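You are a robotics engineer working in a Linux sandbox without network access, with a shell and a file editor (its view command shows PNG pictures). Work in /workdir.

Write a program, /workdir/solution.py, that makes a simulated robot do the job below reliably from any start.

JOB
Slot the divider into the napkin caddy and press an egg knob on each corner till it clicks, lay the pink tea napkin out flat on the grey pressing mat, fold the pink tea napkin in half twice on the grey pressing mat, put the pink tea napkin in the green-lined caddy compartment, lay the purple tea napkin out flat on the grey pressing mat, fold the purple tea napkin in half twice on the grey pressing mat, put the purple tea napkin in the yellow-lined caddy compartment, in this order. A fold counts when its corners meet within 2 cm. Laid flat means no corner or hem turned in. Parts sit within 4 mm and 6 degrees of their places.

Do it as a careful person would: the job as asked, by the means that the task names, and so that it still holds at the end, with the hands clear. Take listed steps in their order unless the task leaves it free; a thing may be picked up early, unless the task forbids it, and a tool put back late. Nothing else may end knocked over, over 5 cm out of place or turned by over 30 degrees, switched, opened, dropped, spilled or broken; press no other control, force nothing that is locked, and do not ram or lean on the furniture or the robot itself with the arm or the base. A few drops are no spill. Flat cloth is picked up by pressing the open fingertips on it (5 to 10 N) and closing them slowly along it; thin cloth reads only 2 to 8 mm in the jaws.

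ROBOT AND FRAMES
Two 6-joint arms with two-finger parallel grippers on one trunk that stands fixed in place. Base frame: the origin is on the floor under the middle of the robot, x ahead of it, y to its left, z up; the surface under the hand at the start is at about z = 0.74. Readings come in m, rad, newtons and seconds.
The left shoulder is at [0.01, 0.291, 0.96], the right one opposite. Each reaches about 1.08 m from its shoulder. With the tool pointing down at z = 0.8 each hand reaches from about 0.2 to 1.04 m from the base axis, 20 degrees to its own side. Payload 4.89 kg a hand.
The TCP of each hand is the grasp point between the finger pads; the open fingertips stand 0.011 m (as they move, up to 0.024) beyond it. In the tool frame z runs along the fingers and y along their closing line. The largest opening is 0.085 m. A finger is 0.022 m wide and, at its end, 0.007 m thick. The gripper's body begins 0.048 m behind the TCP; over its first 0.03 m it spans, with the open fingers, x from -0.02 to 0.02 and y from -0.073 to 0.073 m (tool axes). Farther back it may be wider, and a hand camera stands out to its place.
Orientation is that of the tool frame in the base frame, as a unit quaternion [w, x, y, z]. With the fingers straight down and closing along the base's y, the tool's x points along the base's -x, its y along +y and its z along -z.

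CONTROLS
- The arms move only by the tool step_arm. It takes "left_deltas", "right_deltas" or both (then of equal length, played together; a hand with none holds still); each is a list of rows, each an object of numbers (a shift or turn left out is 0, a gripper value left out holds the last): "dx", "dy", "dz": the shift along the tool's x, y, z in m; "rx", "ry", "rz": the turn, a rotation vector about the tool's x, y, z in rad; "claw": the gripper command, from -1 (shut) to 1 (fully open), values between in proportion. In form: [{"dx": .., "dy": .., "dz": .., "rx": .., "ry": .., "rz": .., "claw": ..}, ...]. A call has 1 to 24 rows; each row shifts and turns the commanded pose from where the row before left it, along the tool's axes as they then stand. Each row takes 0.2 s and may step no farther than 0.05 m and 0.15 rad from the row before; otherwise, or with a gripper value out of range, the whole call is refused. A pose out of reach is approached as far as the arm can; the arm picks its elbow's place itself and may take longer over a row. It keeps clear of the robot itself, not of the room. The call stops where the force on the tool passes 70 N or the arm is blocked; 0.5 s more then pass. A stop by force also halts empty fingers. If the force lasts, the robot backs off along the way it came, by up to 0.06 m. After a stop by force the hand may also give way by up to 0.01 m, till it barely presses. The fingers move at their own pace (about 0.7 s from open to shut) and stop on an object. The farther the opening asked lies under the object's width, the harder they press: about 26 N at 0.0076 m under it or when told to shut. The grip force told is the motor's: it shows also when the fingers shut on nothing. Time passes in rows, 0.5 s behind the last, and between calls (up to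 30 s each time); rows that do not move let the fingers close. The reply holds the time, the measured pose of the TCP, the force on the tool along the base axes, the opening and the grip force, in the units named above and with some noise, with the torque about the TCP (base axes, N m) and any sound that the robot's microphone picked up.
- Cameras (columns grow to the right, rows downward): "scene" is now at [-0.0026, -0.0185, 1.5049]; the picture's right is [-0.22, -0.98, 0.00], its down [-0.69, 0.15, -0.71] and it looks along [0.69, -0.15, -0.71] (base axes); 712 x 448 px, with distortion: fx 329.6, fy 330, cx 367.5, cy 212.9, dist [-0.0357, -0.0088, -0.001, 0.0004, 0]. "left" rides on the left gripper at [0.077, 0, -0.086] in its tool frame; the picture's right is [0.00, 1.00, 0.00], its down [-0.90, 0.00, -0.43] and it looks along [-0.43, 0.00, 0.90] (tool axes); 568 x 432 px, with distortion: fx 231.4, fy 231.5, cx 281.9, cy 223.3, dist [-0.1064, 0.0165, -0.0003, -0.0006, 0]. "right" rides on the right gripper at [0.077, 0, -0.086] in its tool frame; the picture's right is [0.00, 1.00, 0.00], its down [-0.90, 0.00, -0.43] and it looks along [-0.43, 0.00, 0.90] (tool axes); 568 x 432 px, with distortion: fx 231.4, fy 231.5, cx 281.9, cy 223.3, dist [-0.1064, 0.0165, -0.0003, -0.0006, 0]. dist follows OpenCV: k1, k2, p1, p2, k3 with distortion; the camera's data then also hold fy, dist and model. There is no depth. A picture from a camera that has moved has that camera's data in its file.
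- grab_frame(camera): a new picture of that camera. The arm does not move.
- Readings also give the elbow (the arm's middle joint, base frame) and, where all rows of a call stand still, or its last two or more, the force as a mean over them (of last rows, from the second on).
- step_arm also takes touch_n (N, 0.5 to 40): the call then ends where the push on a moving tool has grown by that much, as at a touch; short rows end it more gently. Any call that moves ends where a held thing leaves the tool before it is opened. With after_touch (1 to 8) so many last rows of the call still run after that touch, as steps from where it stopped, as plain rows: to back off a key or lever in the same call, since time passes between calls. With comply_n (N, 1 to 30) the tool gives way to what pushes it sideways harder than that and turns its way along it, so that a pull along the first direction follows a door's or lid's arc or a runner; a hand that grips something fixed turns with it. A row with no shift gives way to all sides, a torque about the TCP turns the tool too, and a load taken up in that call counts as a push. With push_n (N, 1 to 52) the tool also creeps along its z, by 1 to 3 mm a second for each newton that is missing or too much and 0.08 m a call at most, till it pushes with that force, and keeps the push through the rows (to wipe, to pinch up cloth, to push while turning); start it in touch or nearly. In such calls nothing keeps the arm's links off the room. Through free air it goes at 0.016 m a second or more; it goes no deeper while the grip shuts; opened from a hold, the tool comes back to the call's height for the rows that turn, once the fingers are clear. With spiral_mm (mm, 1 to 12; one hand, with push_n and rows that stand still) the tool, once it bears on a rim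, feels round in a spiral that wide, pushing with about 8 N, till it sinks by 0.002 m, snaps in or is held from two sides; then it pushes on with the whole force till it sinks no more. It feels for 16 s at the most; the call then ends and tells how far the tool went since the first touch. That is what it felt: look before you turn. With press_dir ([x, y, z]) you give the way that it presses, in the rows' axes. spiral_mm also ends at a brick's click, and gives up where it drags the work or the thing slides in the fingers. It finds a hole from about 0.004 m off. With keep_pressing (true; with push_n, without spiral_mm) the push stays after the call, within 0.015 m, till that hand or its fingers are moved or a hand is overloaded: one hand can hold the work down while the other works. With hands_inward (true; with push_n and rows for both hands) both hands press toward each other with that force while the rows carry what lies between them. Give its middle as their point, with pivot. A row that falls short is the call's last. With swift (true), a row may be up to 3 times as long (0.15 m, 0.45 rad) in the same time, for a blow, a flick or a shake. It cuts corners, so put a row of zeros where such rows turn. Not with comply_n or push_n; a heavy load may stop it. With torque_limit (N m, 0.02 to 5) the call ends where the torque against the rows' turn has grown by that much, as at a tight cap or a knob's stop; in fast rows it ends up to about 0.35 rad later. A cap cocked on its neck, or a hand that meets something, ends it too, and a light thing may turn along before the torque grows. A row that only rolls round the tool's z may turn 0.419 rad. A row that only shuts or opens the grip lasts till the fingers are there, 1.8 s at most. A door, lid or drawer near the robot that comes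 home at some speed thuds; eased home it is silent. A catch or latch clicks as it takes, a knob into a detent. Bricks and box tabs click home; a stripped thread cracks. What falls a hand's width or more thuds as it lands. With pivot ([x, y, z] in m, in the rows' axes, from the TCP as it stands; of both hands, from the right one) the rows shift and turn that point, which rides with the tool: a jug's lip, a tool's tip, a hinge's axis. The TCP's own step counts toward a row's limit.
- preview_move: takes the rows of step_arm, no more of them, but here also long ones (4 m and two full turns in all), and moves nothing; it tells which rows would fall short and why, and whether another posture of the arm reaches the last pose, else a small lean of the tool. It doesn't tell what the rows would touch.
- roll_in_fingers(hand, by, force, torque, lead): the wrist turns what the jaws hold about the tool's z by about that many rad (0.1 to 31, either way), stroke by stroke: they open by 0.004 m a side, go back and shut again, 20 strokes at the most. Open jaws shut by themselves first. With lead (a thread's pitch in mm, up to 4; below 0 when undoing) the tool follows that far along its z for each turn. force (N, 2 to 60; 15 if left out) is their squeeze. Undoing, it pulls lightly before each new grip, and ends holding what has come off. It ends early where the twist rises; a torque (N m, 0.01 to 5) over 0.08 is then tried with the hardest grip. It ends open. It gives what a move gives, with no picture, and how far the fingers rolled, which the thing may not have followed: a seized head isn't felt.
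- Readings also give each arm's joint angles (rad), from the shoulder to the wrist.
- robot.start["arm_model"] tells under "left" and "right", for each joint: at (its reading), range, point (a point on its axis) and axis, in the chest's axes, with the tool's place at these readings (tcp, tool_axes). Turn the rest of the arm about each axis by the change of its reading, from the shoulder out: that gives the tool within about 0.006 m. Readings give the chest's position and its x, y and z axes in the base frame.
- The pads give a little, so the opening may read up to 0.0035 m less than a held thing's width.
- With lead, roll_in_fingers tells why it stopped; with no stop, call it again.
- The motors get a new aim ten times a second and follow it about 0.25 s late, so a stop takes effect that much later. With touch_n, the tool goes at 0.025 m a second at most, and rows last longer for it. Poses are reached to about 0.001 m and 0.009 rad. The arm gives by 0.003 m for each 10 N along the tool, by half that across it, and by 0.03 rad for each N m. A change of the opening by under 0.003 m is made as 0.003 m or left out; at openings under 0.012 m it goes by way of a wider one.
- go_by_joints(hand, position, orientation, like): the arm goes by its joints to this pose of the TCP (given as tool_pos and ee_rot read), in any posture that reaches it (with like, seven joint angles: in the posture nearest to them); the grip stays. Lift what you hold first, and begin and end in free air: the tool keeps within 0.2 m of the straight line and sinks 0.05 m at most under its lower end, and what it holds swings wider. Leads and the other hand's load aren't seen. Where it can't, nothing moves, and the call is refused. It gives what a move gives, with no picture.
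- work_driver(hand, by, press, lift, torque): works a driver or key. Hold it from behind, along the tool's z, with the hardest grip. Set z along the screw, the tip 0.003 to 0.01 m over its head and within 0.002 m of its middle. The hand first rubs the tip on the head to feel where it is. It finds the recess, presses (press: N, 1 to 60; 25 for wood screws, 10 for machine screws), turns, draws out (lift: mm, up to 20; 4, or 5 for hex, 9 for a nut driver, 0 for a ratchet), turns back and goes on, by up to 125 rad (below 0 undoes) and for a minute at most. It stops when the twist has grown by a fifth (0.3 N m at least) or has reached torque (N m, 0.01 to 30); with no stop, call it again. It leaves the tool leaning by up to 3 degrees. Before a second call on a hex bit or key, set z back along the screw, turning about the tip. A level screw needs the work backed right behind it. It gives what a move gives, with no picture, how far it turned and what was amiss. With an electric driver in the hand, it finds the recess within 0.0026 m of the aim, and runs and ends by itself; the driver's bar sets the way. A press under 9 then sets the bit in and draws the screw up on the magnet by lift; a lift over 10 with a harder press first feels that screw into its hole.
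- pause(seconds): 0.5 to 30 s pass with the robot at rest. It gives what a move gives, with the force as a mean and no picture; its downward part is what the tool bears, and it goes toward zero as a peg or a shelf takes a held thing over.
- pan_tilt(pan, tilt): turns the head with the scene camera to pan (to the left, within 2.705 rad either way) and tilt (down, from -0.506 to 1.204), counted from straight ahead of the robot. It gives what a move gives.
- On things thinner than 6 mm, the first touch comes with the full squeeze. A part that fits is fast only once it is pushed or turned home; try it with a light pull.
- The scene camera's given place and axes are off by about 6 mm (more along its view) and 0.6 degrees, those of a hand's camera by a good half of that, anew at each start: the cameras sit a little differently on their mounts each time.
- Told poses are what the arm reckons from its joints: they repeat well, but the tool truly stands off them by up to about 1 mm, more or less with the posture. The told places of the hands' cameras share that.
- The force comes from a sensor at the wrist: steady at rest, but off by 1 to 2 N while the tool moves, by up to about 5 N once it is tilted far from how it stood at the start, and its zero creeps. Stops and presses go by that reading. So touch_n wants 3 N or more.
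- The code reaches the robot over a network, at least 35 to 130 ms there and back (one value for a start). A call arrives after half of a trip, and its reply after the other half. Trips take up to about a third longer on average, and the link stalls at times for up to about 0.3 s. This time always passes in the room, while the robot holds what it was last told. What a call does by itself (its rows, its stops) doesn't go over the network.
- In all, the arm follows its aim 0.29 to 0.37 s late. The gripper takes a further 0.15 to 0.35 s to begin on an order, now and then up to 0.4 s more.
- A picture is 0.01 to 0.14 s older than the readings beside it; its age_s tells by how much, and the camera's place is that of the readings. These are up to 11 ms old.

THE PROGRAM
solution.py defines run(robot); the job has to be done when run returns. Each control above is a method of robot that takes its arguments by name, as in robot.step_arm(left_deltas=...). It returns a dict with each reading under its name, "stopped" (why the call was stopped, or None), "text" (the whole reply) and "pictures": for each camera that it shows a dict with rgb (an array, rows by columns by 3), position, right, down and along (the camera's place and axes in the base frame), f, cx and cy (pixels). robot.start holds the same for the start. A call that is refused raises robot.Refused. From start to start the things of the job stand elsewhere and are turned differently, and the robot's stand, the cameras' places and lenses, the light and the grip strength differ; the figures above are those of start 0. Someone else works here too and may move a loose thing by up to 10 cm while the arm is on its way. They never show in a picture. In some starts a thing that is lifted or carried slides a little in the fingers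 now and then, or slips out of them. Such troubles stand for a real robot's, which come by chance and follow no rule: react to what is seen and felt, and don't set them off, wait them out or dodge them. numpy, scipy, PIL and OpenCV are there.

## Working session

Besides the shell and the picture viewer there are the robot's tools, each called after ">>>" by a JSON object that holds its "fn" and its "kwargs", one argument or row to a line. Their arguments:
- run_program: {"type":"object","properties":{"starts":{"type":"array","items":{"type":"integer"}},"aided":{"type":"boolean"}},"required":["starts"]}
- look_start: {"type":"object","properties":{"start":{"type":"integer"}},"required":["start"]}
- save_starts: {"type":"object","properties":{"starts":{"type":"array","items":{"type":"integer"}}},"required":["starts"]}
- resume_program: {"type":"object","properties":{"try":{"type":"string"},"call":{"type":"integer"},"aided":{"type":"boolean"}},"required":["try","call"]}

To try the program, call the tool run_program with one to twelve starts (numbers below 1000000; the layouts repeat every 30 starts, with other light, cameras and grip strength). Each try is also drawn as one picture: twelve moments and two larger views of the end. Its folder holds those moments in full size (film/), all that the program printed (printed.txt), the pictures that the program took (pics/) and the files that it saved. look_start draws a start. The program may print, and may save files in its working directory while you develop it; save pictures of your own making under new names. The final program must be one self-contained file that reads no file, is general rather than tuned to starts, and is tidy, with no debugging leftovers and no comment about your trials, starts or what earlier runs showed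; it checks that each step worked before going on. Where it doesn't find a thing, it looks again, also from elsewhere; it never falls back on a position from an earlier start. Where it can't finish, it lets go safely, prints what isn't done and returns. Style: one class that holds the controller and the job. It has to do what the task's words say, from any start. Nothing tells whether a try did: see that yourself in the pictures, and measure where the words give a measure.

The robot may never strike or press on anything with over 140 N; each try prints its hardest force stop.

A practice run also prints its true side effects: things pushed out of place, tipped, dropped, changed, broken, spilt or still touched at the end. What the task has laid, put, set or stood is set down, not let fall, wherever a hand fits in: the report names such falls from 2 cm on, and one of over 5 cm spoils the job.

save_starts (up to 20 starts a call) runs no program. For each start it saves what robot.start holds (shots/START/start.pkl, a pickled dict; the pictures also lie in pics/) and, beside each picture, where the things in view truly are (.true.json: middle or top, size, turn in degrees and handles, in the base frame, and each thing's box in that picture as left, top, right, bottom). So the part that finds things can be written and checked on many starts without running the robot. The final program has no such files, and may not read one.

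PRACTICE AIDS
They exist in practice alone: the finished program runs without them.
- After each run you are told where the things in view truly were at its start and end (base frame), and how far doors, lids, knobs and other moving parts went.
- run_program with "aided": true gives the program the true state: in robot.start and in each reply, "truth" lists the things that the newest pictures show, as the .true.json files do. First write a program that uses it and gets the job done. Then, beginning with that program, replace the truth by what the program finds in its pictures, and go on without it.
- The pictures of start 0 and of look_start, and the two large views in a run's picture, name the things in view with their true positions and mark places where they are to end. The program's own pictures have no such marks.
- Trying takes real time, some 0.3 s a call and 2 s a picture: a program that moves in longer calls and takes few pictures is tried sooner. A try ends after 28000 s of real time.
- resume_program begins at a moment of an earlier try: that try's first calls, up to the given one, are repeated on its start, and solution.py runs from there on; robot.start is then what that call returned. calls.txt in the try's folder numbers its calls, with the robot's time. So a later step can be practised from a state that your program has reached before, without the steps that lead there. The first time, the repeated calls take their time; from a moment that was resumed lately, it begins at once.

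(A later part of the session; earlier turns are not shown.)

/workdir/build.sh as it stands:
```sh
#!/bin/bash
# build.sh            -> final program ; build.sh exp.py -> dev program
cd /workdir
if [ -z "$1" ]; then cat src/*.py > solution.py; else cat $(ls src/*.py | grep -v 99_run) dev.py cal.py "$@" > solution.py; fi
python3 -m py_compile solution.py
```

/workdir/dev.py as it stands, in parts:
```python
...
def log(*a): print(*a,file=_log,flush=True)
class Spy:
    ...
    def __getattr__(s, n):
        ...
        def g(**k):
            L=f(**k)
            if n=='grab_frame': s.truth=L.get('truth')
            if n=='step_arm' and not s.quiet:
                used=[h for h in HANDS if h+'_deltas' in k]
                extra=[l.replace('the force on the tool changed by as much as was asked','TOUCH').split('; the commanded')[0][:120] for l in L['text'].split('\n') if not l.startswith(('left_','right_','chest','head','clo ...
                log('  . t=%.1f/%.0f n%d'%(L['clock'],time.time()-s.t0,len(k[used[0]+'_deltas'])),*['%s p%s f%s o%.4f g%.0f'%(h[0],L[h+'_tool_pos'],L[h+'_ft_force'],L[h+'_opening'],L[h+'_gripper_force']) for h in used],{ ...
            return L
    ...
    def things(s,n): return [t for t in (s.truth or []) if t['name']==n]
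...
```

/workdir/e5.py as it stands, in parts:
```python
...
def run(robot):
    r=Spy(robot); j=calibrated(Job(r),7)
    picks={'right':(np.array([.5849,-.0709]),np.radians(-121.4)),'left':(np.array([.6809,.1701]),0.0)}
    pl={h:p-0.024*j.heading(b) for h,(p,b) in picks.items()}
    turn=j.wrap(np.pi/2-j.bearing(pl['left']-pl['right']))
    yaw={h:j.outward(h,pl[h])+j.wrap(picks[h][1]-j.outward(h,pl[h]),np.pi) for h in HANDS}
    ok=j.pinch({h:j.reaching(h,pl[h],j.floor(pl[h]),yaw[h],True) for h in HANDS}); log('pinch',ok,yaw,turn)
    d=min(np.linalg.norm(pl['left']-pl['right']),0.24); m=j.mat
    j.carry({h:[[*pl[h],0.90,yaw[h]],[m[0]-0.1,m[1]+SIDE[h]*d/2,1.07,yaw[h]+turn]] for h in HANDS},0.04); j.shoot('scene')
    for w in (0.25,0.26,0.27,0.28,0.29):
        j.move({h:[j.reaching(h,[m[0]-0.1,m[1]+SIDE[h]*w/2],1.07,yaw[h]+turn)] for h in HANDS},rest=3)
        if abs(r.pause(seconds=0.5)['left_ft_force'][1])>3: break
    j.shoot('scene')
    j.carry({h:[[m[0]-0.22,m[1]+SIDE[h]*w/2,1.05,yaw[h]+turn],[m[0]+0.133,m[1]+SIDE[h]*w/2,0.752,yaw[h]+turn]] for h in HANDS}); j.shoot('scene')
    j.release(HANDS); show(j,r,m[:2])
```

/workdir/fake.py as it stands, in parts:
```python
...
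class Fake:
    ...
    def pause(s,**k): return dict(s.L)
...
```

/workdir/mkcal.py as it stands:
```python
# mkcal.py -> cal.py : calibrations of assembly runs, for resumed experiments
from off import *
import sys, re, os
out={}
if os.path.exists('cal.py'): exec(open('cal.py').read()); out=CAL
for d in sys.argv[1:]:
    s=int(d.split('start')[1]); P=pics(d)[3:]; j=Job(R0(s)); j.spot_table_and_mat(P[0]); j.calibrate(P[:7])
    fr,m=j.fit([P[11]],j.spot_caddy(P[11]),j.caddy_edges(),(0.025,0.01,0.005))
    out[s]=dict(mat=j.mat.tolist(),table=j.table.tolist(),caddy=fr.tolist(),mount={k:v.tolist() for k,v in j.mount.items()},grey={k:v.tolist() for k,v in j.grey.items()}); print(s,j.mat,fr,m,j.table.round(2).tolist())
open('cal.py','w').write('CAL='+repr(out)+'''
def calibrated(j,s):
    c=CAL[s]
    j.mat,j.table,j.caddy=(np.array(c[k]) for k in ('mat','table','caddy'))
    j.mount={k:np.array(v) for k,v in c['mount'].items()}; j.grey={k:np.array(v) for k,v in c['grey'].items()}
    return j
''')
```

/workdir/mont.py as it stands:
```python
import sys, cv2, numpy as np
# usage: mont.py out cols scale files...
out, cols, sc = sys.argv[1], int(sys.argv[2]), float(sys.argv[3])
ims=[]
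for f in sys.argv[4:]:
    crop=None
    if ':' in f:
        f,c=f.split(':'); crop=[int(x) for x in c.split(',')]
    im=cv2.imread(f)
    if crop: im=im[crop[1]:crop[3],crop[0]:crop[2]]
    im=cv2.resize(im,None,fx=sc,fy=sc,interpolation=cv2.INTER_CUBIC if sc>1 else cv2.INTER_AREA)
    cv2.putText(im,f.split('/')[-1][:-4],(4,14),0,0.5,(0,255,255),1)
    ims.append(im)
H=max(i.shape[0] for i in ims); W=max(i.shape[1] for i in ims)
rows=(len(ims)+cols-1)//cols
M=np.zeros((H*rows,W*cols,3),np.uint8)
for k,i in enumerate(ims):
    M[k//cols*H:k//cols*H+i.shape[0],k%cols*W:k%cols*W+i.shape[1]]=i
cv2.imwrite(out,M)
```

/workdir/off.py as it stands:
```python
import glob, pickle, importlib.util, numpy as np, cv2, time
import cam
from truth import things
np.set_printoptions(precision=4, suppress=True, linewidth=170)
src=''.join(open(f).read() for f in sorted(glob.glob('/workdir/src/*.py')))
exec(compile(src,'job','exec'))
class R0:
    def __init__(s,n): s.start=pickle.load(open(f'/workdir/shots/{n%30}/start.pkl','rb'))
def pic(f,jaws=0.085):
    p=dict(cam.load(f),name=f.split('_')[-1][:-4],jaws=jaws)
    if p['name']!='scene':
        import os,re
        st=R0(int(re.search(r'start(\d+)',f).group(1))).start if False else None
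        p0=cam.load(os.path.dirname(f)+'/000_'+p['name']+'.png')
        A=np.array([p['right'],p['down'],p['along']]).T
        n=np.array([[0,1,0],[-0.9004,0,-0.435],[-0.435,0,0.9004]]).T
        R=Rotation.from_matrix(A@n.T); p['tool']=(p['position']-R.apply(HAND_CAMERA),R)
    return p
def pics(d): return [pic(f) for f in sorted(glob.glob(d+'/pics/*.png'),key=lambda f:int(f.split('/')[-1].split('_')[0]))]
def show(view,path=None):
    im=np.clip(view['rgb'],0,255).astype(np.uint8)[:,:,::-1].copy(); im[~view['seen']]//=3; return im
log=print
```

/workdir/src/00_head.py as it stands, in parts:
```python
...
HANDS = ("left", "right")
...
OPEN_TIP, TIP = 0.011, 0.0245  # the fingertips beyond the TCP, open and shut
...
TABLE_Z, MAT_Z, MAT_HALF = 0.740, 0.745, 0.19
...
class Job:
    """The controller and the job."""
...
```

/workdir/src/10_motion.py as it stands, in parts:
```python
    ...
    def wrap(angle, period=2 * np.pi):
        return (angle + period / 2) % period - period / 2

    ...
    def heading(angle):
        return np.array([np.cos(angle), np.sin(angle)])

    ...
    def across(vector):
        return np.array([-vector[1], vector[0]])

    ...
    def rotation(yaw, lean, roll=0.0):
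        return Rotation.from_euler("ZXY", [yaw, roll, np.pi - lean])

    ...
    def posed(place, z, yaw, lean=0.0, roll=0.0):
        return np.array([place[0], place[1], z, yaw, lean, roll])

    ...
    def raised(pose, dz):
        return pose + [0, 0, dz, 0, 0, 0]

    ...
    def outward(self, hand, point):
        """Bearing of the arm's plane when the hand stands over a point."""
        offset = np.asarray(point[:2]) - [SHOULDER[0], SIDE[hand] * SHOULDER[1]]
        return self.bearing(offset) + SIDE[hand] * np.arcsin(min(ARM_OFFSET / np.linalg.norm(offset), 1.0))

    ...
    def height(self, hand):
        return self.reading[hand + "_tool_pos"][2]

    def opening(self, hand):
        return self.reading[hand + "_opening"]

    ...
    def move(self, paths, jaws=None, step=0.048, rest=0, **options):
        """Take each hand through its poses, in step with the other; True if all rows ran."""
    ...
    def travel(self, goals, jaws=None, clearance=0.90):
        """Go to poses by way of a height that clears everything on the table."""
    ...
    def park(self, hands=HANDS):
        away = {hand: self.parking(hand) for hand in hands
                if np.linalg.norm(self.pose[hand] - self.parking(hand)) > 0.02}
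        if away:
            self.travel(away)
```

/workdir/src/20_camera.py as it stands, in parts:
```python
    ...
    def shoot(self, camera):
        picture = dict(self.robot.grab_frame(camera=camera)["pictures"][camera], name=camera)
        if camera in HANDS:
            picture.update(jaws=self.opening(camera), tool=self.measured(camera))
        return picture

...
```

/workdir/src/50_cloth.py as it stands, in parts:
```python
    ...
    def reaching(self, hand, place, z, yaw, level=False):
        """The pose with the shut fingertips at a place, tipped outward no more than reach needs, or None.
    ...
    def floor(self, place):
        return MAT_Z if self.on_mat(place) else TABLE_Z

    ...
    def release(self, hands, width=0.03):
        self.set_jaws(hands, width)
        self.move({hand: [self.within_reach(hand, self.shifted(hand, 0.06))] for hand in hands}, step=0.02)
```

>>> {"fn": "resume_program", "kwargs": {
  "try": "016_start7",
  "call": 135,
  "aided": true
}}

```text
start 7: the program ran to its end; ended at 263 s after 25 calls; force stops 0; side effects: none; picture: runs/017_start7/film.png
truly, at the start (base frame, m): napkin caddy middle [0.704, -0.407, 0.76], turned 103.0 degrees; caddy divider middle [0.697, -0.124, 0.771], turned -79.0 degrees; egg knob middle [0.781, -0.016, 0.76], turned -84.0 degrees; egg knob middle [0.523, 0.014, 0.76], turned 85.0 degrees; egg knob middle [0.519, -0.042, 0.76], turned 164.0 degrees; egg knob middle [0.612, -0.158, 0.76], turned -159.0 degrees; tea napkin middle [0.534, 0.286, 0.762], its own corners [[0.551, 0.381, 0.741], [0.557, 0.276, 0.74], [0.502, 0.181, 0.741], [0.556, 0.292, 0.795]], 18% lying open; grey pressing mat top [0.653, -0.058, 0.745], turned -90.0 degrees; green-lined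 caddy compartment top [0.798, -0.385, 0.748], turned 103.0 degrees; tea napkin middle [0.823, 0.264, 0.755], its own corners [[0.704, 0.305, 0.751], [0.734, 0.247, 0.747], [0.946, 0.23, 0.741], [0.855, 0.38, 0.744]], 30% lying open; yellow-lined caddy compartment top [0.611, -0.429, 0.748], turned 103.0 degrees
truly, at the end (base frame, m): napkin caddy middle [0.705, -0.407, 0.76], turned 103.0 degrees; caddy divider middle [0.705, -0.408, 0.778], turned -77.0 degrees; egg knob middle [0.533, -0.534, 0.788], turned -138.0 degrees; egg knob middle [0.915, -0.444, 0.788], turned 43.0 degrees; egg knob middle [0.876, -0.281, 0.788], turned 142.0 degrees; egg knob middle [0.495, -0.37, 0.788], turned 170.0 degrees; tea napkin middle [0.702, -0.045, 0.752], its own corners [[0.796, -0.229, 0.76], [0.574, -0.053, 0.749], [0.807, 0.107, 0.749], [0.573, -0.05, 0.75]], 42% lying open; grey pressing mat top [0.653, -0.058, 0.745], turned -90.0 degrees; green-lined caddy compartment top [0.798, -0.385, 0.748], turned 103.0 degrees; tea napkin middle [0.823, 0.264, 0.755], its own corners [[0.704, 0.305, 0.751], [0.734, 0.247, 0.747], [0.946, 0.23, 0.741], [0.855, 0.38, 0.744]], 30% lying open; yellow-lined caddy compartment top [0.611, -0.429, 0.748], turned 103.0 degrees
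```

```bash
cd /workdir; d=$(ls -d runs/* | tail -1); cut -c1-220 $d/log.txt; python3 mont.py tmp/a.png 2 1.0 $d/pics/*.png
```

```text
  . t=222.1/3 n16 l p[0.6564, 0.1693, 0.7934] f[-0.1, -0.2, 0.4] o0.0224 g0 r p[0.5963, -0.0496, 0.7994] f[0.1, -0.2, 1.0] o0.0217 g0  
  . t=223.2/4 n2 l p[0.6569, 0.1689, 0.767] f[-0.2, 0.0, 0.5] o0.0224 g0 r p[0.5967, -0.0498, 0.7724] f[-0.3, -0.3, 0.8] o0.0217 g0  
  . t=224.3/7 n2 l p[0.6569, 0.1688, 0.7653] f[-0.8, -0.4, 7.1] o0.0224 g0 r p[0.597, -0.0501, 0.7711] f[-2.1, -1.5, 7.1] o0.0217 g0 {'push_n': 7.0} 
  . t=231.3/27 n3 l p[0.657, 0.1685, 0.7653] f[-0.3, -0.3, 6.5] o0.0018 g30 r p[0.5972, -0.0505, 0.7712] f[0.5, -0.4, 6.6] o0.0018 g30 {'push_n': 7.0} 
  . t=232.2/30 n1 l p[0.657, 0.1686, 0.7713] f[0.4, 0.1, -0.4] o0.0018 g30 r p[0.5968, -0.0504, 0.7762] f[-0.4, -0.1, 0.1] o0.0018 g30  
pinch True {'left': np.float64(5.551115123125783e-17), 'right': np.float64(1.022762941668677)} 0.2635291383505973
  . t=235.1/42 n11 l p[0.554, 0.0575, 1.0956] f[0.0, -0.1, -0.4] o0.0018 g30 r p[0.5505, -0.1715, 1.0951] f[0.3, 0.0, -0.2] o0.0018 g30  
  . t=236.7/49 n4 l p[0.5537, 0.0688, 1.0947] f[0.2, -0.2, 0.3] o0.0018 g30 r p[0.5513, -0.1814, 1.0948] f[0.1, 0.0, 0.3] o0.0018 g30  
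  . t=239.2/58 n4 l p[0.5542, 0.0737, 1.0946] f[0.4, -0.4, 0.1] o0.0018 g30 r p[0.551, -0.1864, 1.0946] f[0.3, 0.0, 0.7] o0.0018 g29  
  . t=241.7/68 n4 l p[0.5538, 0.0788, 1.0952] f[0.2, -0.8, -0.2] o0.0018 g30 r p[0.5512, -0.1915, 1.0945] f[0.1, -0.8, 0.3] o0.0018 g30  
  . t=244.2/77 n4 l p[0.5543, 0.0831, 1.095] f[0.1, -0.5, -0.1] o0.0018 g30 r p[0.5508, -0.1969, 1.0944] f[-0.2, 0.0, 0.7] o0.0018 g30  
  . t=246.8/84 n4 l p[0.5537, 0.0883, 1.0948] f[0.5, -0.7, -0.2] o0.0018 g30 r p[0.5511, -0.2019, 1.0954] f[0.0, 0.0, -0.2] o0.0018 g30  
  . t=252.9/107 n22 l p[0.7853, 0.0886, 0.7766] f[-0.3, -0.4, 0.2] o0.0018 g30 r p[0.7857, -0.203, 0.7784] f[-0.1, 0.0, 0.5] o0.0018 g30  
  . t=254.5/111 n1 l p[0.7852, 0.0886, 0.7765] f[0.0, -0.1, 0.3] o0.0297 g0 r p[0.7858, -0.2031, 0.7782] f[-0.1, -0.2, 0.6] o0.0297 g0  
  . t=255.8/112 n3 l p[0.7856, 0.0886, 0.8369] f[0.4, -0.4, -0.4] o0.0297 g0 r p[0.7856, -0.2033, 0.8383] f[-0.2, -0.6, 0.0] o0.0297 g0  
  . t=259.9/114 n17 l p[0.4597, 0.5612, 1.0789] f[0.4, -0.5, 0.3] o0.0297 g0  
  . t=262.6/116 n10 r p[0.7121, -0.0354, 1.0705] f[-0.2, -0.4, 0.2] o0.0851 g0  
   TRUE nap [0.702, -0.045, 0.752] [[0.796, -0.229, 0.76], [0.574, -0.053, 0.749], [0.807, 0.107, 0.749], [0.573, -0.05, 0.75]] 0.42 0.784
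[[   0.798   -0.233   54.596  -65.039]
 [   0.804    0.106   62.253 -322.164]
 [   0.573   -0.047  102.069 -184.75 ]] area 0.4145666693148306
```

View /workdir/tmp/a.png

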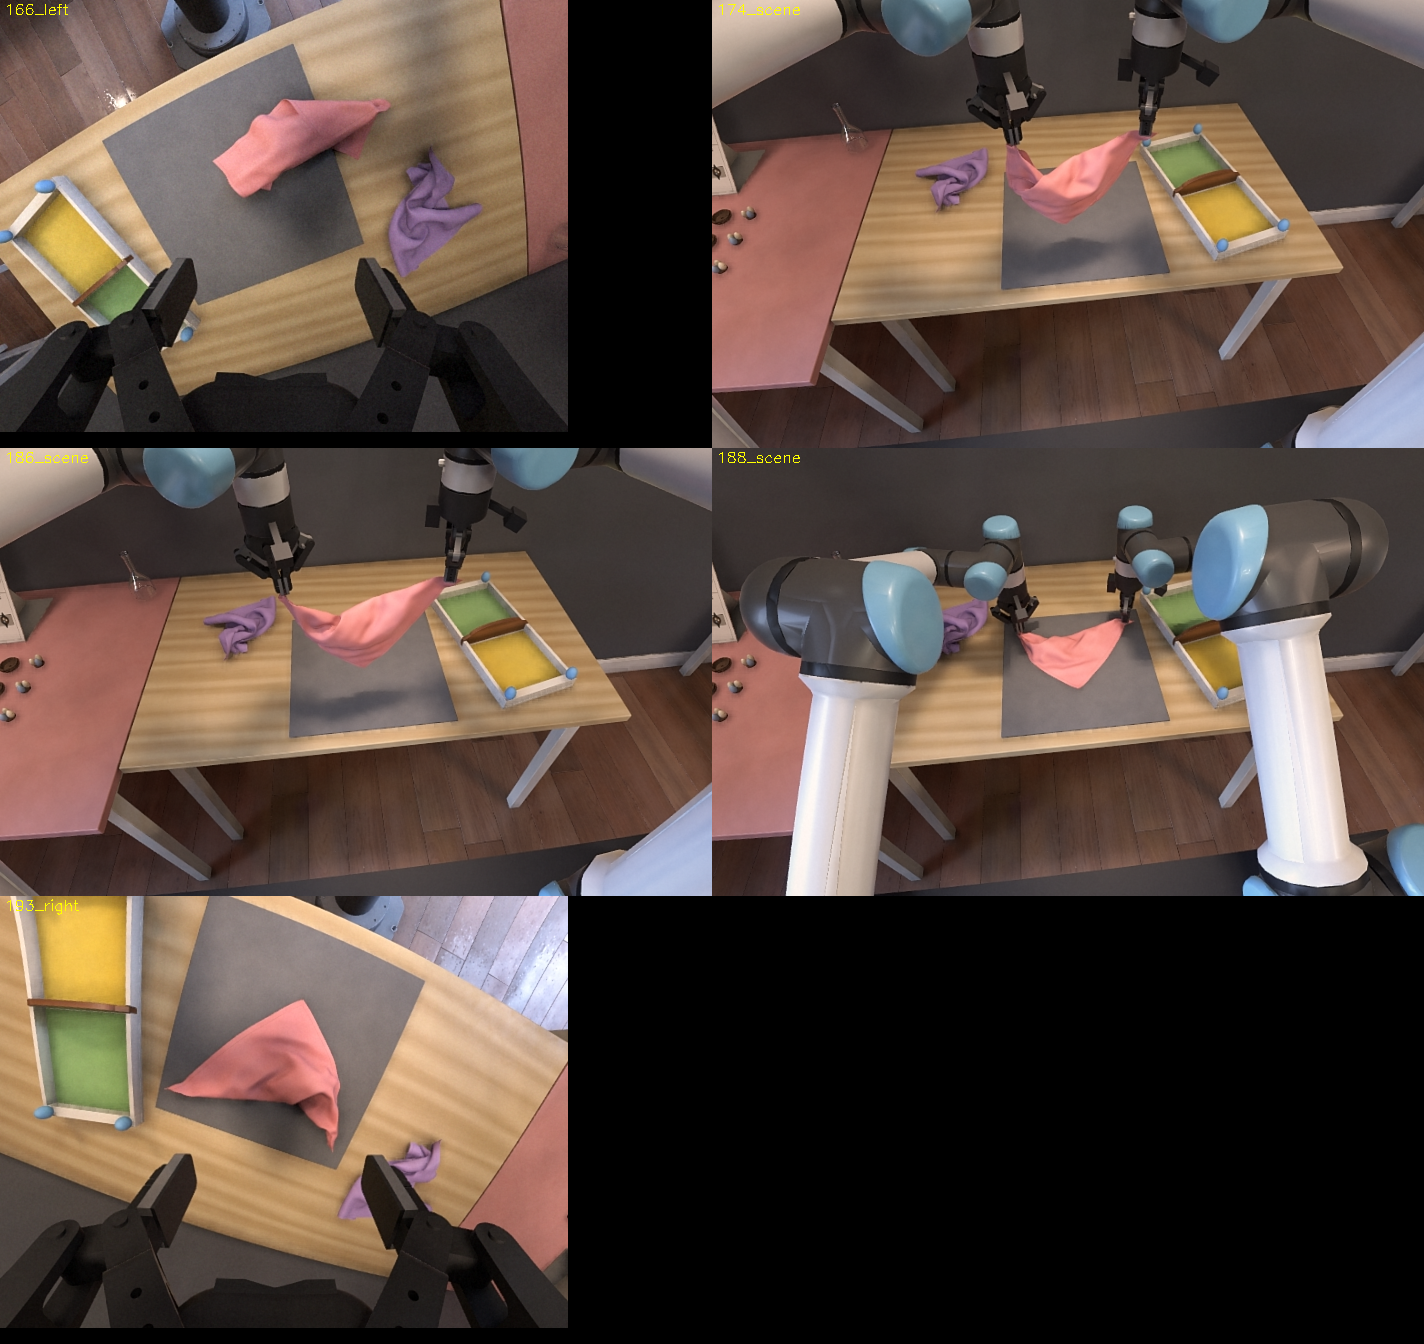

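```bash
cd /workdir && tail -1 runs/017_start7/calls.txt; python3 - <<'EOF'
s=open('/workdir/e5.py').read()
s=s.replace("picks={'right':(np.array([.5849,-.0709]),np.radians(-121.4)),'left':(np.array([.6809,.1701]),0.0)}","picks={'right':(np.array([.795,-.228]),np.radians(-65)),'left':(np.array([.573,-.047]),np.radians(-184.75))}")
s=s.replace("d=min(np.linalg.norm(pl['left']-pl['right']),0.24)","d=0.22")
s=s.replace("0.04); j.shoot('scene')","0.04)").replace("(0.25,0.26,0.27,0.28,0.29)","(0.25,0.258,0.264,0.27,0.276,0.282)").replace("for h in HANDS}); j.shoot('scene')","for h in HANDS})")
s=s.replace("if abs(r.pause(seconds=0.5)['left_ft_force'][1])>3: break","if j.reading['right_ft_force'][1]-j.reading['left_ft_force'][1]>6: break")
open('/workdir/e5.py','w').write(s)
s=open('/workdir/dev.py').read()
s=s.replace("'%s p%s f%s o%.4f g%.0f'%(h[0],L[h+'_tool_pos'],L[h+'_ft_force'],L[h+'_opening'],L[h+'_gripper_force'])","'%s %.4f %.4f %.4f f%+.1f%+.1f%+.1f o%.1f g%.0f'%(h[0],*L[h+'_tool_pos'],*L[h+'_ft_force'],1000*L[h+'_opening'],L[h+'_gripper_force'])")
open('/workdir/dev.py','w').write(s)
EOF
./build.sh e5.py
```

```text
160 262.6 s grab_frame
```

>>> {"fn": "resume_program", "kwargs": {
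  "try": "017_start7",
  "call": 160,
  "aided": true
}}

```text
start 7: the program ran to its end; ended at 306 s after 19 calls; force stops 0; side effects: none; picture: runs/018_start7/film.png
truly, at the start (base frame, m): napkin caddy middle [0.704, -0.407, 0.76], turned 103.0 degrees; caddy divider middle [0.697, -0.124, 0.771], turned -79.0 degrees; egg knob middle [0.781, -0.016, 0.76], turned -84.0 degrees; egg knob middle [0.523, 0.014, 0.76], turned 85.0 degrees; egg knob middle [0.519, -0.042, 0.76], turned 164.0 degrees; egg knob middle [0.612, -0.158, 0.76], turned -159.0 degrees; tea napkin middle [0.534, 0.286, 0.762], its own corners [[0.551, 0.381, 0.741], [0.557, 0.276, 0.74], [0.502, 0.181, 0.741], [0.556, 0.292, 0.795]], 18% lying open; grey pressing mat top [0.653, -0.058, 0.745], turned -90.0 degrees; green-lined caddy compartment top [0.798, -0.385, 0.748], turned 103.0 degrees; tea napkin middle [0.823, 0.264, 0.755], its own corners [[0.704, 0.305, 0.751], [0.734, 0.247, 0.747], [0.946, 0.23, 0.741], [0.855, 0.38, 0.744]], 30% lying open; yellow-lined caddy compartment top [0.611, -0.429, 0.748], turned 103.0 degrees
truly, at the end (base frame, m): napkin caddy middle [0.705, -0.407, 0.76], turned 103.0 degrees; caddy divider middle [0.705, -0.408, 0.778], turned -77.0 degrees; egg knob middle [0.533, -0.534, 0.788], turned -138.0 degrees; egg knob middle [0.915, -0.444, 0.788], turned 43.0 degrees; egg knob middle [0.876, -0.281, 0.788], turned 142.0 degrees; egg knob middle [0.495, -0.37, 0.788], turned 170.0 degrees; tea napkin middle [0.626, -0.172, 0.753], its own corners [[0.806, -0.223, 0.746], [0.529, -0.163, 0.773], [0.619, -0.123, 0.746], [0.559, -0.18, 0.769]], 28% lying open; grey pressing mat top [0.653, -0.058, 0.745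], turned -90.0 degrees; green-lined caddy compartment top [0.798, -0.385, 0.748], turned 103.0 degrees; tea napkin middle [0.823, 0.264, 0.755], its own corners [[0.704, 0.305, 0.751], [0.734, 0.247, 0.747], [0.946, 0.23, 0.741], [0.855, 0.38, 0.744]], 30% lying open; yellow-lined caddy compartment top [0.611, -0.429, 0.748], turned 103.0 degrees
```

```bash
cd /workdir; d=$(ls -d runs/* | tail -1); cut -c1-180 $d/log.txt; python3 mont.py tmp/a.png 2 0.9 $(ls $d/pics/*.png | tail -2)
```

```text
  . t=267.3/4 n17 l 0.5963 -0.0491 0.8003 f+0.2-0.4+0.4 o21.7 g0 r 0.7847 -0.2058 0.7990 f-0.1-0.9+0.5 o22.4 g0  
  . t=268.4/6 n2 l 0.5974 -0.0496 0.7731 f+0.3+0.1+0.7 o21.7 g0 r 0.7852 -0.2059 0.7724 f+0.4-0.4+0.1 o22.4 g0  
  . t=269.5/9 n2 l 0.5973 -0.0496 0.7709 f-0.3+0.5+6.5 o21.7 g0 r 0.7854 -0.2061 0.7705 f-1.3-1.1+8.2 o22.4 g1 {'push_n': 7.0} 
  . t=276.4/42 n3 l 0.5976 -0.0499 0.7707 f+1.6+0.0+6.7 o0.0 g10 r 0.7854 -0.2055 0.7711 f+0.7-1.6+8.0 o1.8 g23 {'push_n': 7.0} 
  . t=277.3/48 n1 l 0.5967 -0.0497 0.7758 f+0.4-0.5-0.1 o0.0 g10 r 0.7856 -0.2054 0.7762 f+0.3+0.1+0.7 o1.8 g23  
pinch False {'left': np.float64(-0.08290313946973071), 'right': np.float64(-1.1344640137963142)} -0.8740363906159012
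  . t=280.6/63 n13 l 0.5527 0.0522 1.0950 f+0.5-0.3+0.1 o0.0 g10 r 0.5535 -0.1672 1.0954 f+0.1-0.6-0.1 o1.8 g23  
  . t=282.0/69 n4 l 0.5524 0.0672 1.0948 f+0.0-0.7+0.5 o0.0 g11 r 0.5541 -0.1820 1.0951 f+0.0-0.2+0.0 o1.8 g23  
  . t=283.5/73 n4 l 0.5528 0.0708 1.0949 f+0.4-0.8+0.0 o0.0 g11 r 0.5536 -0.1862 1.0949 f+0.7-0.4+0.0 o1.8 g23  
  . t=285.0/76 n4 l 0.5521 0.0742 1.0948 f+0.3-0.9+0.2 o0.0 g11 r 0.5539 -0.1890 1.0948 f+0.3+0.2-0.3 o1.8 g23  
  . t=286.5/79 n4 l 0.5525 0.0771 1.0948 f+0.1-0.7+0.2 o0.0 g11 r 0.5537 -0.1920 1.0946 f+0.0-0.2+0.3 o1.8 g23  
  . t=288.0/83 n4 l 0.5529 0.0801 1.0949 f+0.4-0.6+0.1 o0.0 g11 r 0.5544 -0.1950 1.0946 f+0.2-0.7-0.2 o1.8 g23  
  . t=289.5/87 n4 l 0.5520 0.0831 1.0948 f+0.3-0.8-0.1 o0.0 g11 r 0.5539 -0.1983 1.0956 f+0.1+0.0+0.3 o1.8 g23  
  . t=294.6/106 n22 l 0.7852 0.0842 0.7778 f-0.1-0.5+0.5 o0.0 g11 r 0.7869 -0.1985 0.7771 f-0.6-0.4+0.6 o1.8 g23  
  . t=296.1/109 n1 l 0.7852 0.0841 0.7779 f+0.0-0.5+0.4 o30.1 g0 r 0.7869 -0.1986 0.7771 f-0.5-0.3+0.6 o29.7 g0  
  . t=297.4/111 n3 l 0.7855 0.0841 0.8380 f+0.4-0.1-0.4 o30.1 g0 r 0.7864 -0.1987 0.8370 f-0.1-0.4+0.6 o29.7 g0  
  . t=301.4/113 n17 l 0.4588 0.5588 1.0813 f+0.6+0.0+0.0 o30.1 g0  
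  . t=306.3/116 n21 r 0.7149 -0.0343 1.0691 f+0.1-0.7-0.3 o85.1 g0  
   TRUE nap [0.626, -0.172, 0.753] [[0.806, -0.223, 0.746], [0.529, -0.163, 0.773], [0.619, -0.123, 0.746], [0.559, -0.18, 0.769]] 0.28 0.776
[[   0.5     -0.183  130.879 -180.116]
 [   0.505   -0.194  125.064 -128.088]
 [   0.8     -0.227  122.494  -78.947]
 [   0.812   -0.217  115.385  -17.887]
 [   0.803   -0.182  133.96    37.441]
 [   0.534   -0.109  101.49  -243.932]] area 0.28694444744950964
```

View /workdir/tmp/a.png

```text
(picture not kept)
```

```bash
cd /workdir; ls runs | tail -4
sed -n 1,200p src/50_cloth.py | sed -n 48,100p
```

```text
015_start7
016_start7
017_start7
018_start7
            points = np.delete(points, slightest, axis=0)

    # ----------------------------------------------------- handling napkins

    def reaching(self, hand, place, z, yaw, level=False):
        """The pose with the shut fingertips at a place, tipped outward no more than reach needs, or None.
        With level, both fingertips stay at one height."""
        turn = self.outward(hand, place) - yaw
        way = np.array([np.sign(np.cos(turn)), 0.0]) if level else self.heading(turn)
        for tilt in np.arange(0.0, 0.55 if level else 1.2, 0.05):
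            pose = self.posed(place, z, yaw, *(tilt * way))
            pose[:3] -= self.rotation(*pose[3:]).apply([0, 0, TIP])
            if self.reachable(hand, pose) and self.reachable(hand, self.raised(pose, -0.01)):
                return pose
        return None

    def fingertips(self, hand):
        return self.pose[hand][:3] + self.rotation(*self.pose[hand][3:]).apply([0, 0, TIP])

    def floor(self, place):
        return MAT_Z if self.on_mat(place) else TABLE_Z

    def pinch(self, poses, width=0.022, force=7.0):
        """Press the open fingertips on cloth and shut them along it; True if every hand got some."""
        self.travel({hand: self.raised(pose, 0.03) for hand, pose in poses.items()}, width, 0.84)
        self.move({hand: [self.raised(pose, 0.003)] for hand, pose in poses.items()}, step=0.015)
        still = {hand: [self.pose[hand]] for hand in poses}
        self.move(still, rest=1, push_n=force)
        self.move(still, [width * 0.7, width * 0.35, 0.0], rest=2, push_n=force)
        self.move({hand: [self.raised(pose, 0.012)] for hand, pose in poses.items()}, step=0.01)
        return self.holding(poses)

    def holding(self, hands):
        return all(self.opening(hand) > 0.0005 for hand in hands)

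    def carry(self, tracks, step=0.03):
        """Take the fingertips through waypoints (x, y, z, yaw); True if all hands still hold their cloth."""
        paths = {hand: [self.reaching(hand, point, *point[2:]) for point in track] for hand, track in tracks.items()}
        return self.move(paths, step=step, rest=1) and self.holding(tracks)

    def release(self, hands, width=0.03):
        self.set_jaws(hands, width)
        self.move({hand: [self.within_reach(hand, self.shifted(hand, 0.06))] for hand in hands}, step=0.02)
```

```bash
cd /workdir && cat > e6.py <<'EOF'
def corners(j,r):
    j.shoot('left'); n=min(r.things('tea napkin'),key=lambda t:np.linalg.norm(np.array(t['centre'][:2])-j.mat[:2])); return np.array(n['own_corners'])
def trial(j,r,h,place,yaw,w,f,n,lift=0.05):
    r.quiet=True
    pose=j.reaching(h,place,j.floor(place),yaw,True)
    j.travel({h:j.raised(pose,0.03)},w,0.80); j.move({h:[j.raised(pose,0.003)]},step=0.015)
    st={h:[j.pose[h]]}; j.move(st,rest=1,push_n=f); z0=j.height(h); t0=j.reading['clock']
    j.move(st,np.linspace(w,0,n+1)[1:],rest=n-1,push_n=f); t1=j.reading['clock']; o1=j.opening(h); z1=j.height(h); fz=j.reading[h+'_ft_force'][2]
    j.move({h:[j.raised(pose,lift)]},step=0.02); o2=j.opening(h); C=corners(j,r)
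    log('w%.0f f%.0f n%d: z %.4f->%.4f fz %.0f dt %.1f open %.1f -> %.1f'%(w*1000,f,n,z0,z1,fz,t1-t0,o1*1000,o2*1000),'corner z',C[:,2])
    j.move({h:[j.raised(pose,0.004)]},step=0.02); j.release([h],max(w,0.03)); C=corners(j,r); log('    after',C[[1,3]].ravel()); return C
def run(robot):
    r=Spy(robot); j=calibrated(Job(r),7); j.park(['right'])
    C=np.array([[.796,-.229,0],[.574,-.053,0],[.807,.107,0],[.573,-.05,0]])
    for inset,yaw,w,f,n in ((.024,0,.022,7,3),(.03,0,.035,7,3),(.03,0,.035,7,12),(.035,0,.05,7,4),(.03,0,.035,12,3),(.035,np.pi/2,.04,7,4),(.02,np.pi/2,.06,7,4),(.05,0,.08,10,6),(.03,0,.035,4,3),(.035,0,.05,18,4)):
        apex=(C[1,:2]+C[3,:2])/2; log('inset',inset,'yaw',round(yaw,1))
        C=trial(j,r,'left',apex+[inset,0],yaw,w,f,n)
EOF
./build.sh e6.py
```

```text
(no output)
```

>>> {"fn": "resume_program", "kwargs": {
  "try": "017_start7",
  "call": 160,
  "aided": true
}}

```text
start 7: the program ran to its end; ended at 432 s after 101 calls; force stops 0; side effects: none; picture: runs/019_start7/film.png
truly, at the start (base frame, m): napkin caddy middle [0.704, -0.407, 0.76], turned 103.0 degrees; caddy divider middle [0.697, -0.124, 0.771], turned -79.0 degrees; egg knob middle [0.781, -0.016, 0.76], turned -84.0 degrees; egg knob middle [0.523, 0.014, 0.76], turned 85.0 degrees; egg knob middle [0.519, -0.042, 0.76], turned 164.0 degrees; egg knob middle [0.612, -0.158, 0.76], turned -159.0 degrees; tea napkin middle [0.534, 0.286, 0.762], its own corners [[0.551, 0.381, 0.741], [0.557, 0.276, 0.74], [0.502, 0.181, 0.741], [0.556, 0.292, 0.795]], 18% lying open; grey pressing mat top [0.653, -0.058, 0.745], turned -90.0 degrees; green-lined caddy compartment top [0.798, -0.385, 0.748], turned 103.0 degrees; tea napkin middle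 [0.823, 0.264, 0.755], its own corners [[0.704, 0.305, 0.751], [0.734, 0.247, 0.747], [0.946, 0.23, 0.741], [0.855, 0.38, 0.744]], 30% lying open; yellow-lined caddy compartment top [0.611, -0.429, 0.748], turned 103.0 degrees
truly, at the end (base frame, m): napkin caddy middle [0.705, -0.407, 0.76], turned 103.0 degrees; caddy divider middle [0.705, -0.408, 0.778], turned -77.0 degrees; egg knob middle [0.533, -0.534, 0.788], turned -138.0 degrees; egg knob middle [0.915, -0.444, 0.788], turned 43.0 degrees; egg knob middle [0.876, -0.281, 0.788], turned 142.0 degrees; egg knob middle [0.495, -0.37, 0.788], turned 170.0 degrees; tea napkin middle [0.662, -0.047, 0.755], its own corners [[0.686, -0.229, 0.75], [0.567, -0.047, 0.746], [0.706, 0.111, 0.746], [0.568, -0.087, 0.765]], 39% lying open; grey pressing mat top [0.653, -0.058, 0.745], turned -90.0 degrees; green-lined caddy compartment top [0.798, -0.385, 0.748], turned 103.0 degrees; tea napkin middle [0.823, 0.264, 0.755], its own corners [[0.704, 0.305, 0.751], [0.734, 0.247, 0.747], [0.946, 0.23, 0.741], [0.855, 0.38, 0.744]], 30% lying open; yellow-lined caddy compartment top [0.611, -0.429, 0.748], turned 103.0 degrees
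```

```bash
cd /workdir; d=$(ls -d runs/* | tail -1); cut -c1-180 $d/log.txt; python3 mont.py tmp/a.png 5 1.0 $(ls $d/pics/*left.png | tail -20 | sed 's/$/:150,110,420,330/')
```

```text
  . t=266.5/3 n16 r 0.4586 -0.5590 1.0778 f+0.0-0.4+0.0 o85.1 g0  
inset 0.024 yaw 0
w22 f7 n3: z 0.7709->0.7707 fz 7 dt 6.7 open 0.0 -> 0.0 corner z [0.758 0.747 0.749 0.75 ]
    after [ 0.573 -0.053  0.747  0.567 -0.051  0.75 ]
inset 0.03 yaw 0
w35 f7 n3: z 0.7697->0.7709 fz 6 dt 7.3 open 2.4 -> 2.4 corner z [0.75  0.753 0.746 0.807]
    after [ 0.575 -0.053  0.754  0.564 -0.056  0.76 ]
inset 0.03 yaw 0
w35 f7 n12: z 0.7699->0.7710 fz 6 dt 8.3 open 8.0 -> 7.7 corner z [0.75  0.754 0.746 0.819]
    after [ 0.574 -0.053  0.753  0.563 -0.06   0.767]
inset 0.035 yaw 0
w50 f7 n4: z 0.7681->0.7709 fz 7 dt 7.9 open 7.7 -> 2.1 corner z [0.75  0.753 0.746 0.821]
    after [ 0.572 -0.054  0.748  0.568 -0.08   0.746]
inset 0.03 yaw 0
w35 f12 n3: z 0.7696->0.7708 fz 12 dt 6.9 open 8.0 -> 7.7 corner z [0.75  0.753 0.746 0.788]
    after [ 0.571 -0.053  0.749  0.569 -0.088  0.746]
inset 0.035 yaw 1.6
w40 f7 n4: z 0.7697->0.7717 fz 8 dt 2.7 open 8.0 -> 5.9 corner z [0.75  0.752 0.746 0.791]
    after [ 0.571 -0.052  0.75   0.588 -0.092  0.755]
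inset 0.02 yaw 1.6
w60 f7 n4: z 0.7690->0.7712 fz 6 dt 8.9 open 6.3 -> 2.8 corner z [0.75  0.751 0.746 0.791]
    after [ 0.572 -0.052  0.752  0.586 -0.087  0.755]
inset 0.05 yaw 0
w80 f10 n6: z 0.7658->0.7704 fz 11 dt 4.1 open 2.8 -> 2.8 corner z [0.749 0.751 0.746 0.806]
    after [ 0.571 -0.052  0.75   0.578 -0.09   0.757]
inset 0.03 yaw 0
w35 f4 n3: z 0.7705->0.7711 fz 5 dt 6.6 open 3.8 -> 3.8 corner z [0.749 0.751 0.746 0.815]
    after [ 0.569 -0.052  0.746  0.573 -0.077  0.772]
inset 0.035 yaw 0
w50 f18 n4: z 0.7670->0.7706 fz 17 dt 3.0 open 3.2 -> 2.8 corner z [0.75  0.779 0.746 0.819]
    after [ 0.567 -0.047  0.746  0.568 -0.087  0.765]
```

View /workdir/tmp/a.png

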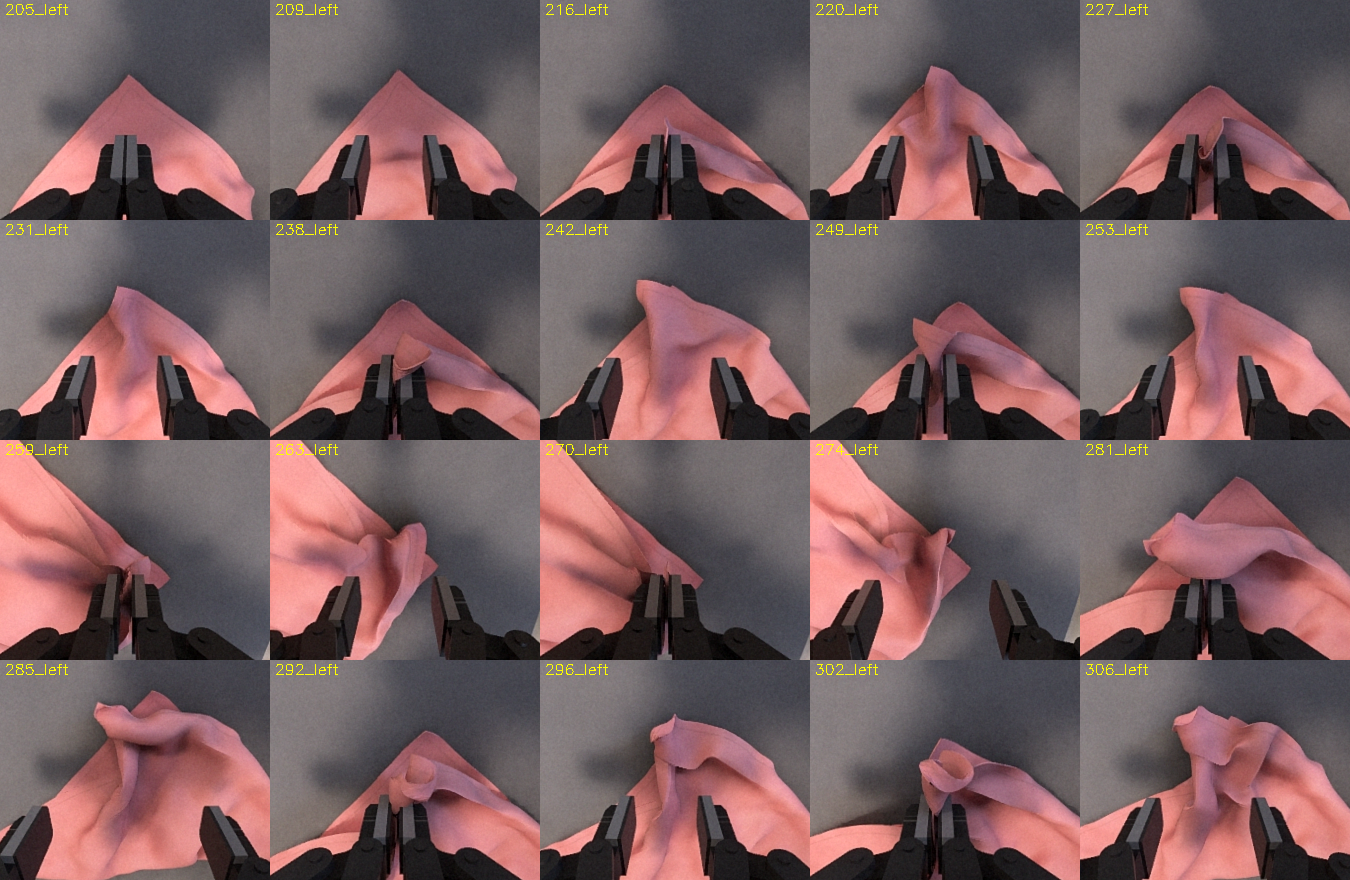

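```bash
cd /workdir
cat > e6.py <<'EOF'
def corners(j,r,h):
    j.shoot(h); n=min(r.things('tea napkin'),key=lambda t:np.linalg.norm(np.array(t['centre'][:2])-j.mat[:2])); return np.array(n['own_corners'])
def trial(j,r,h,edge,normal,w,gap,roll,f,n=4,lift=0.04):
    r.quiet=True
    place=np.array(edge)+(gap-w/2)*j.heading(normal); out=j.outward(h,place); yaw=out+j.wrap(normal+np.pi/2-out,np.pi)
    sg=np.sign(j.across(j.heading(yaw))@j.heading(normal))
    pose=j.posed(place,MAT_Z,yaw,0,-sg*roll); pose[:3]-=j.rotation(*pose[3:]).apply([0,0,TIP])
    j.travel({h:j.raised(pose,0.03)},w,0.80); j.move({h:[j.raised(pose,0.004)]},step=0.015)
    st={h:[j.pose[h]]}; j.move(st,rest=1,push_n=f); z0=j.height(h); t0=j.reading['clock']; m=j.reading[h+'_moment']; j.shoot(h)
    j.move(st,np.linspace(w,0,n+1)[1:],rest=n-1,push_n=f); t1=j.reading['clock']; o1=j.opening(h); z1=j.height(h); fz=j.reading[h+'_ft_force'][2]
    j.move({h:[j.raised(pose,lift)]},step=0.02); o2=j.opening(h); C=corners(j,r,h)
    log('w%.0f roll %.2f f%.0f: z %.4f->%.4f fz %.0f dt %.1f open %.1f -> %.1f'%(w*1000,roll,f,z0,z1,fz,t1-t0,o1*1000,o2*1000),'moment',m,'corner z',C[:,2])
    j.move({h:[j.raised(pose,0.004)]},step=0.02); j.release([h],max(w,0.03)); C=corners(j,r,h); log('    after',C[[1,3]].ravel()); return C
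def run(robot):
    r=Spy(robot); j=calibrated(Job(r),7); j.park(['right'])
    a=np.array([.573,-.051]); 
    trial(j,r,'left',a+0.03*j.heading(np.radians(-47)),np.radians(-137),0.044,0.008,0.04,7)
    trial(j,r,'left',a+0.03*j.heading(np.radians(50)),np.radians(140),0.044,0.008,0.08,7)
    trial(j,r,'left',a+0.12*j.heading(np.radians(-45)),np.radians(-135),0.044,0.008,0.0,7)
    trial(j,r,'left',a+0.11*j.heading(np.radians(50)),np.radians(140),0.044,0.008,0.16,7)
    trial(j,r,'left',a+0.18*j.heading(np.radians(-42)),np.radians(-128),0.044,0.008,0.06,14)
EOF
./build.sh e6.py
```

```text
(no output)
```

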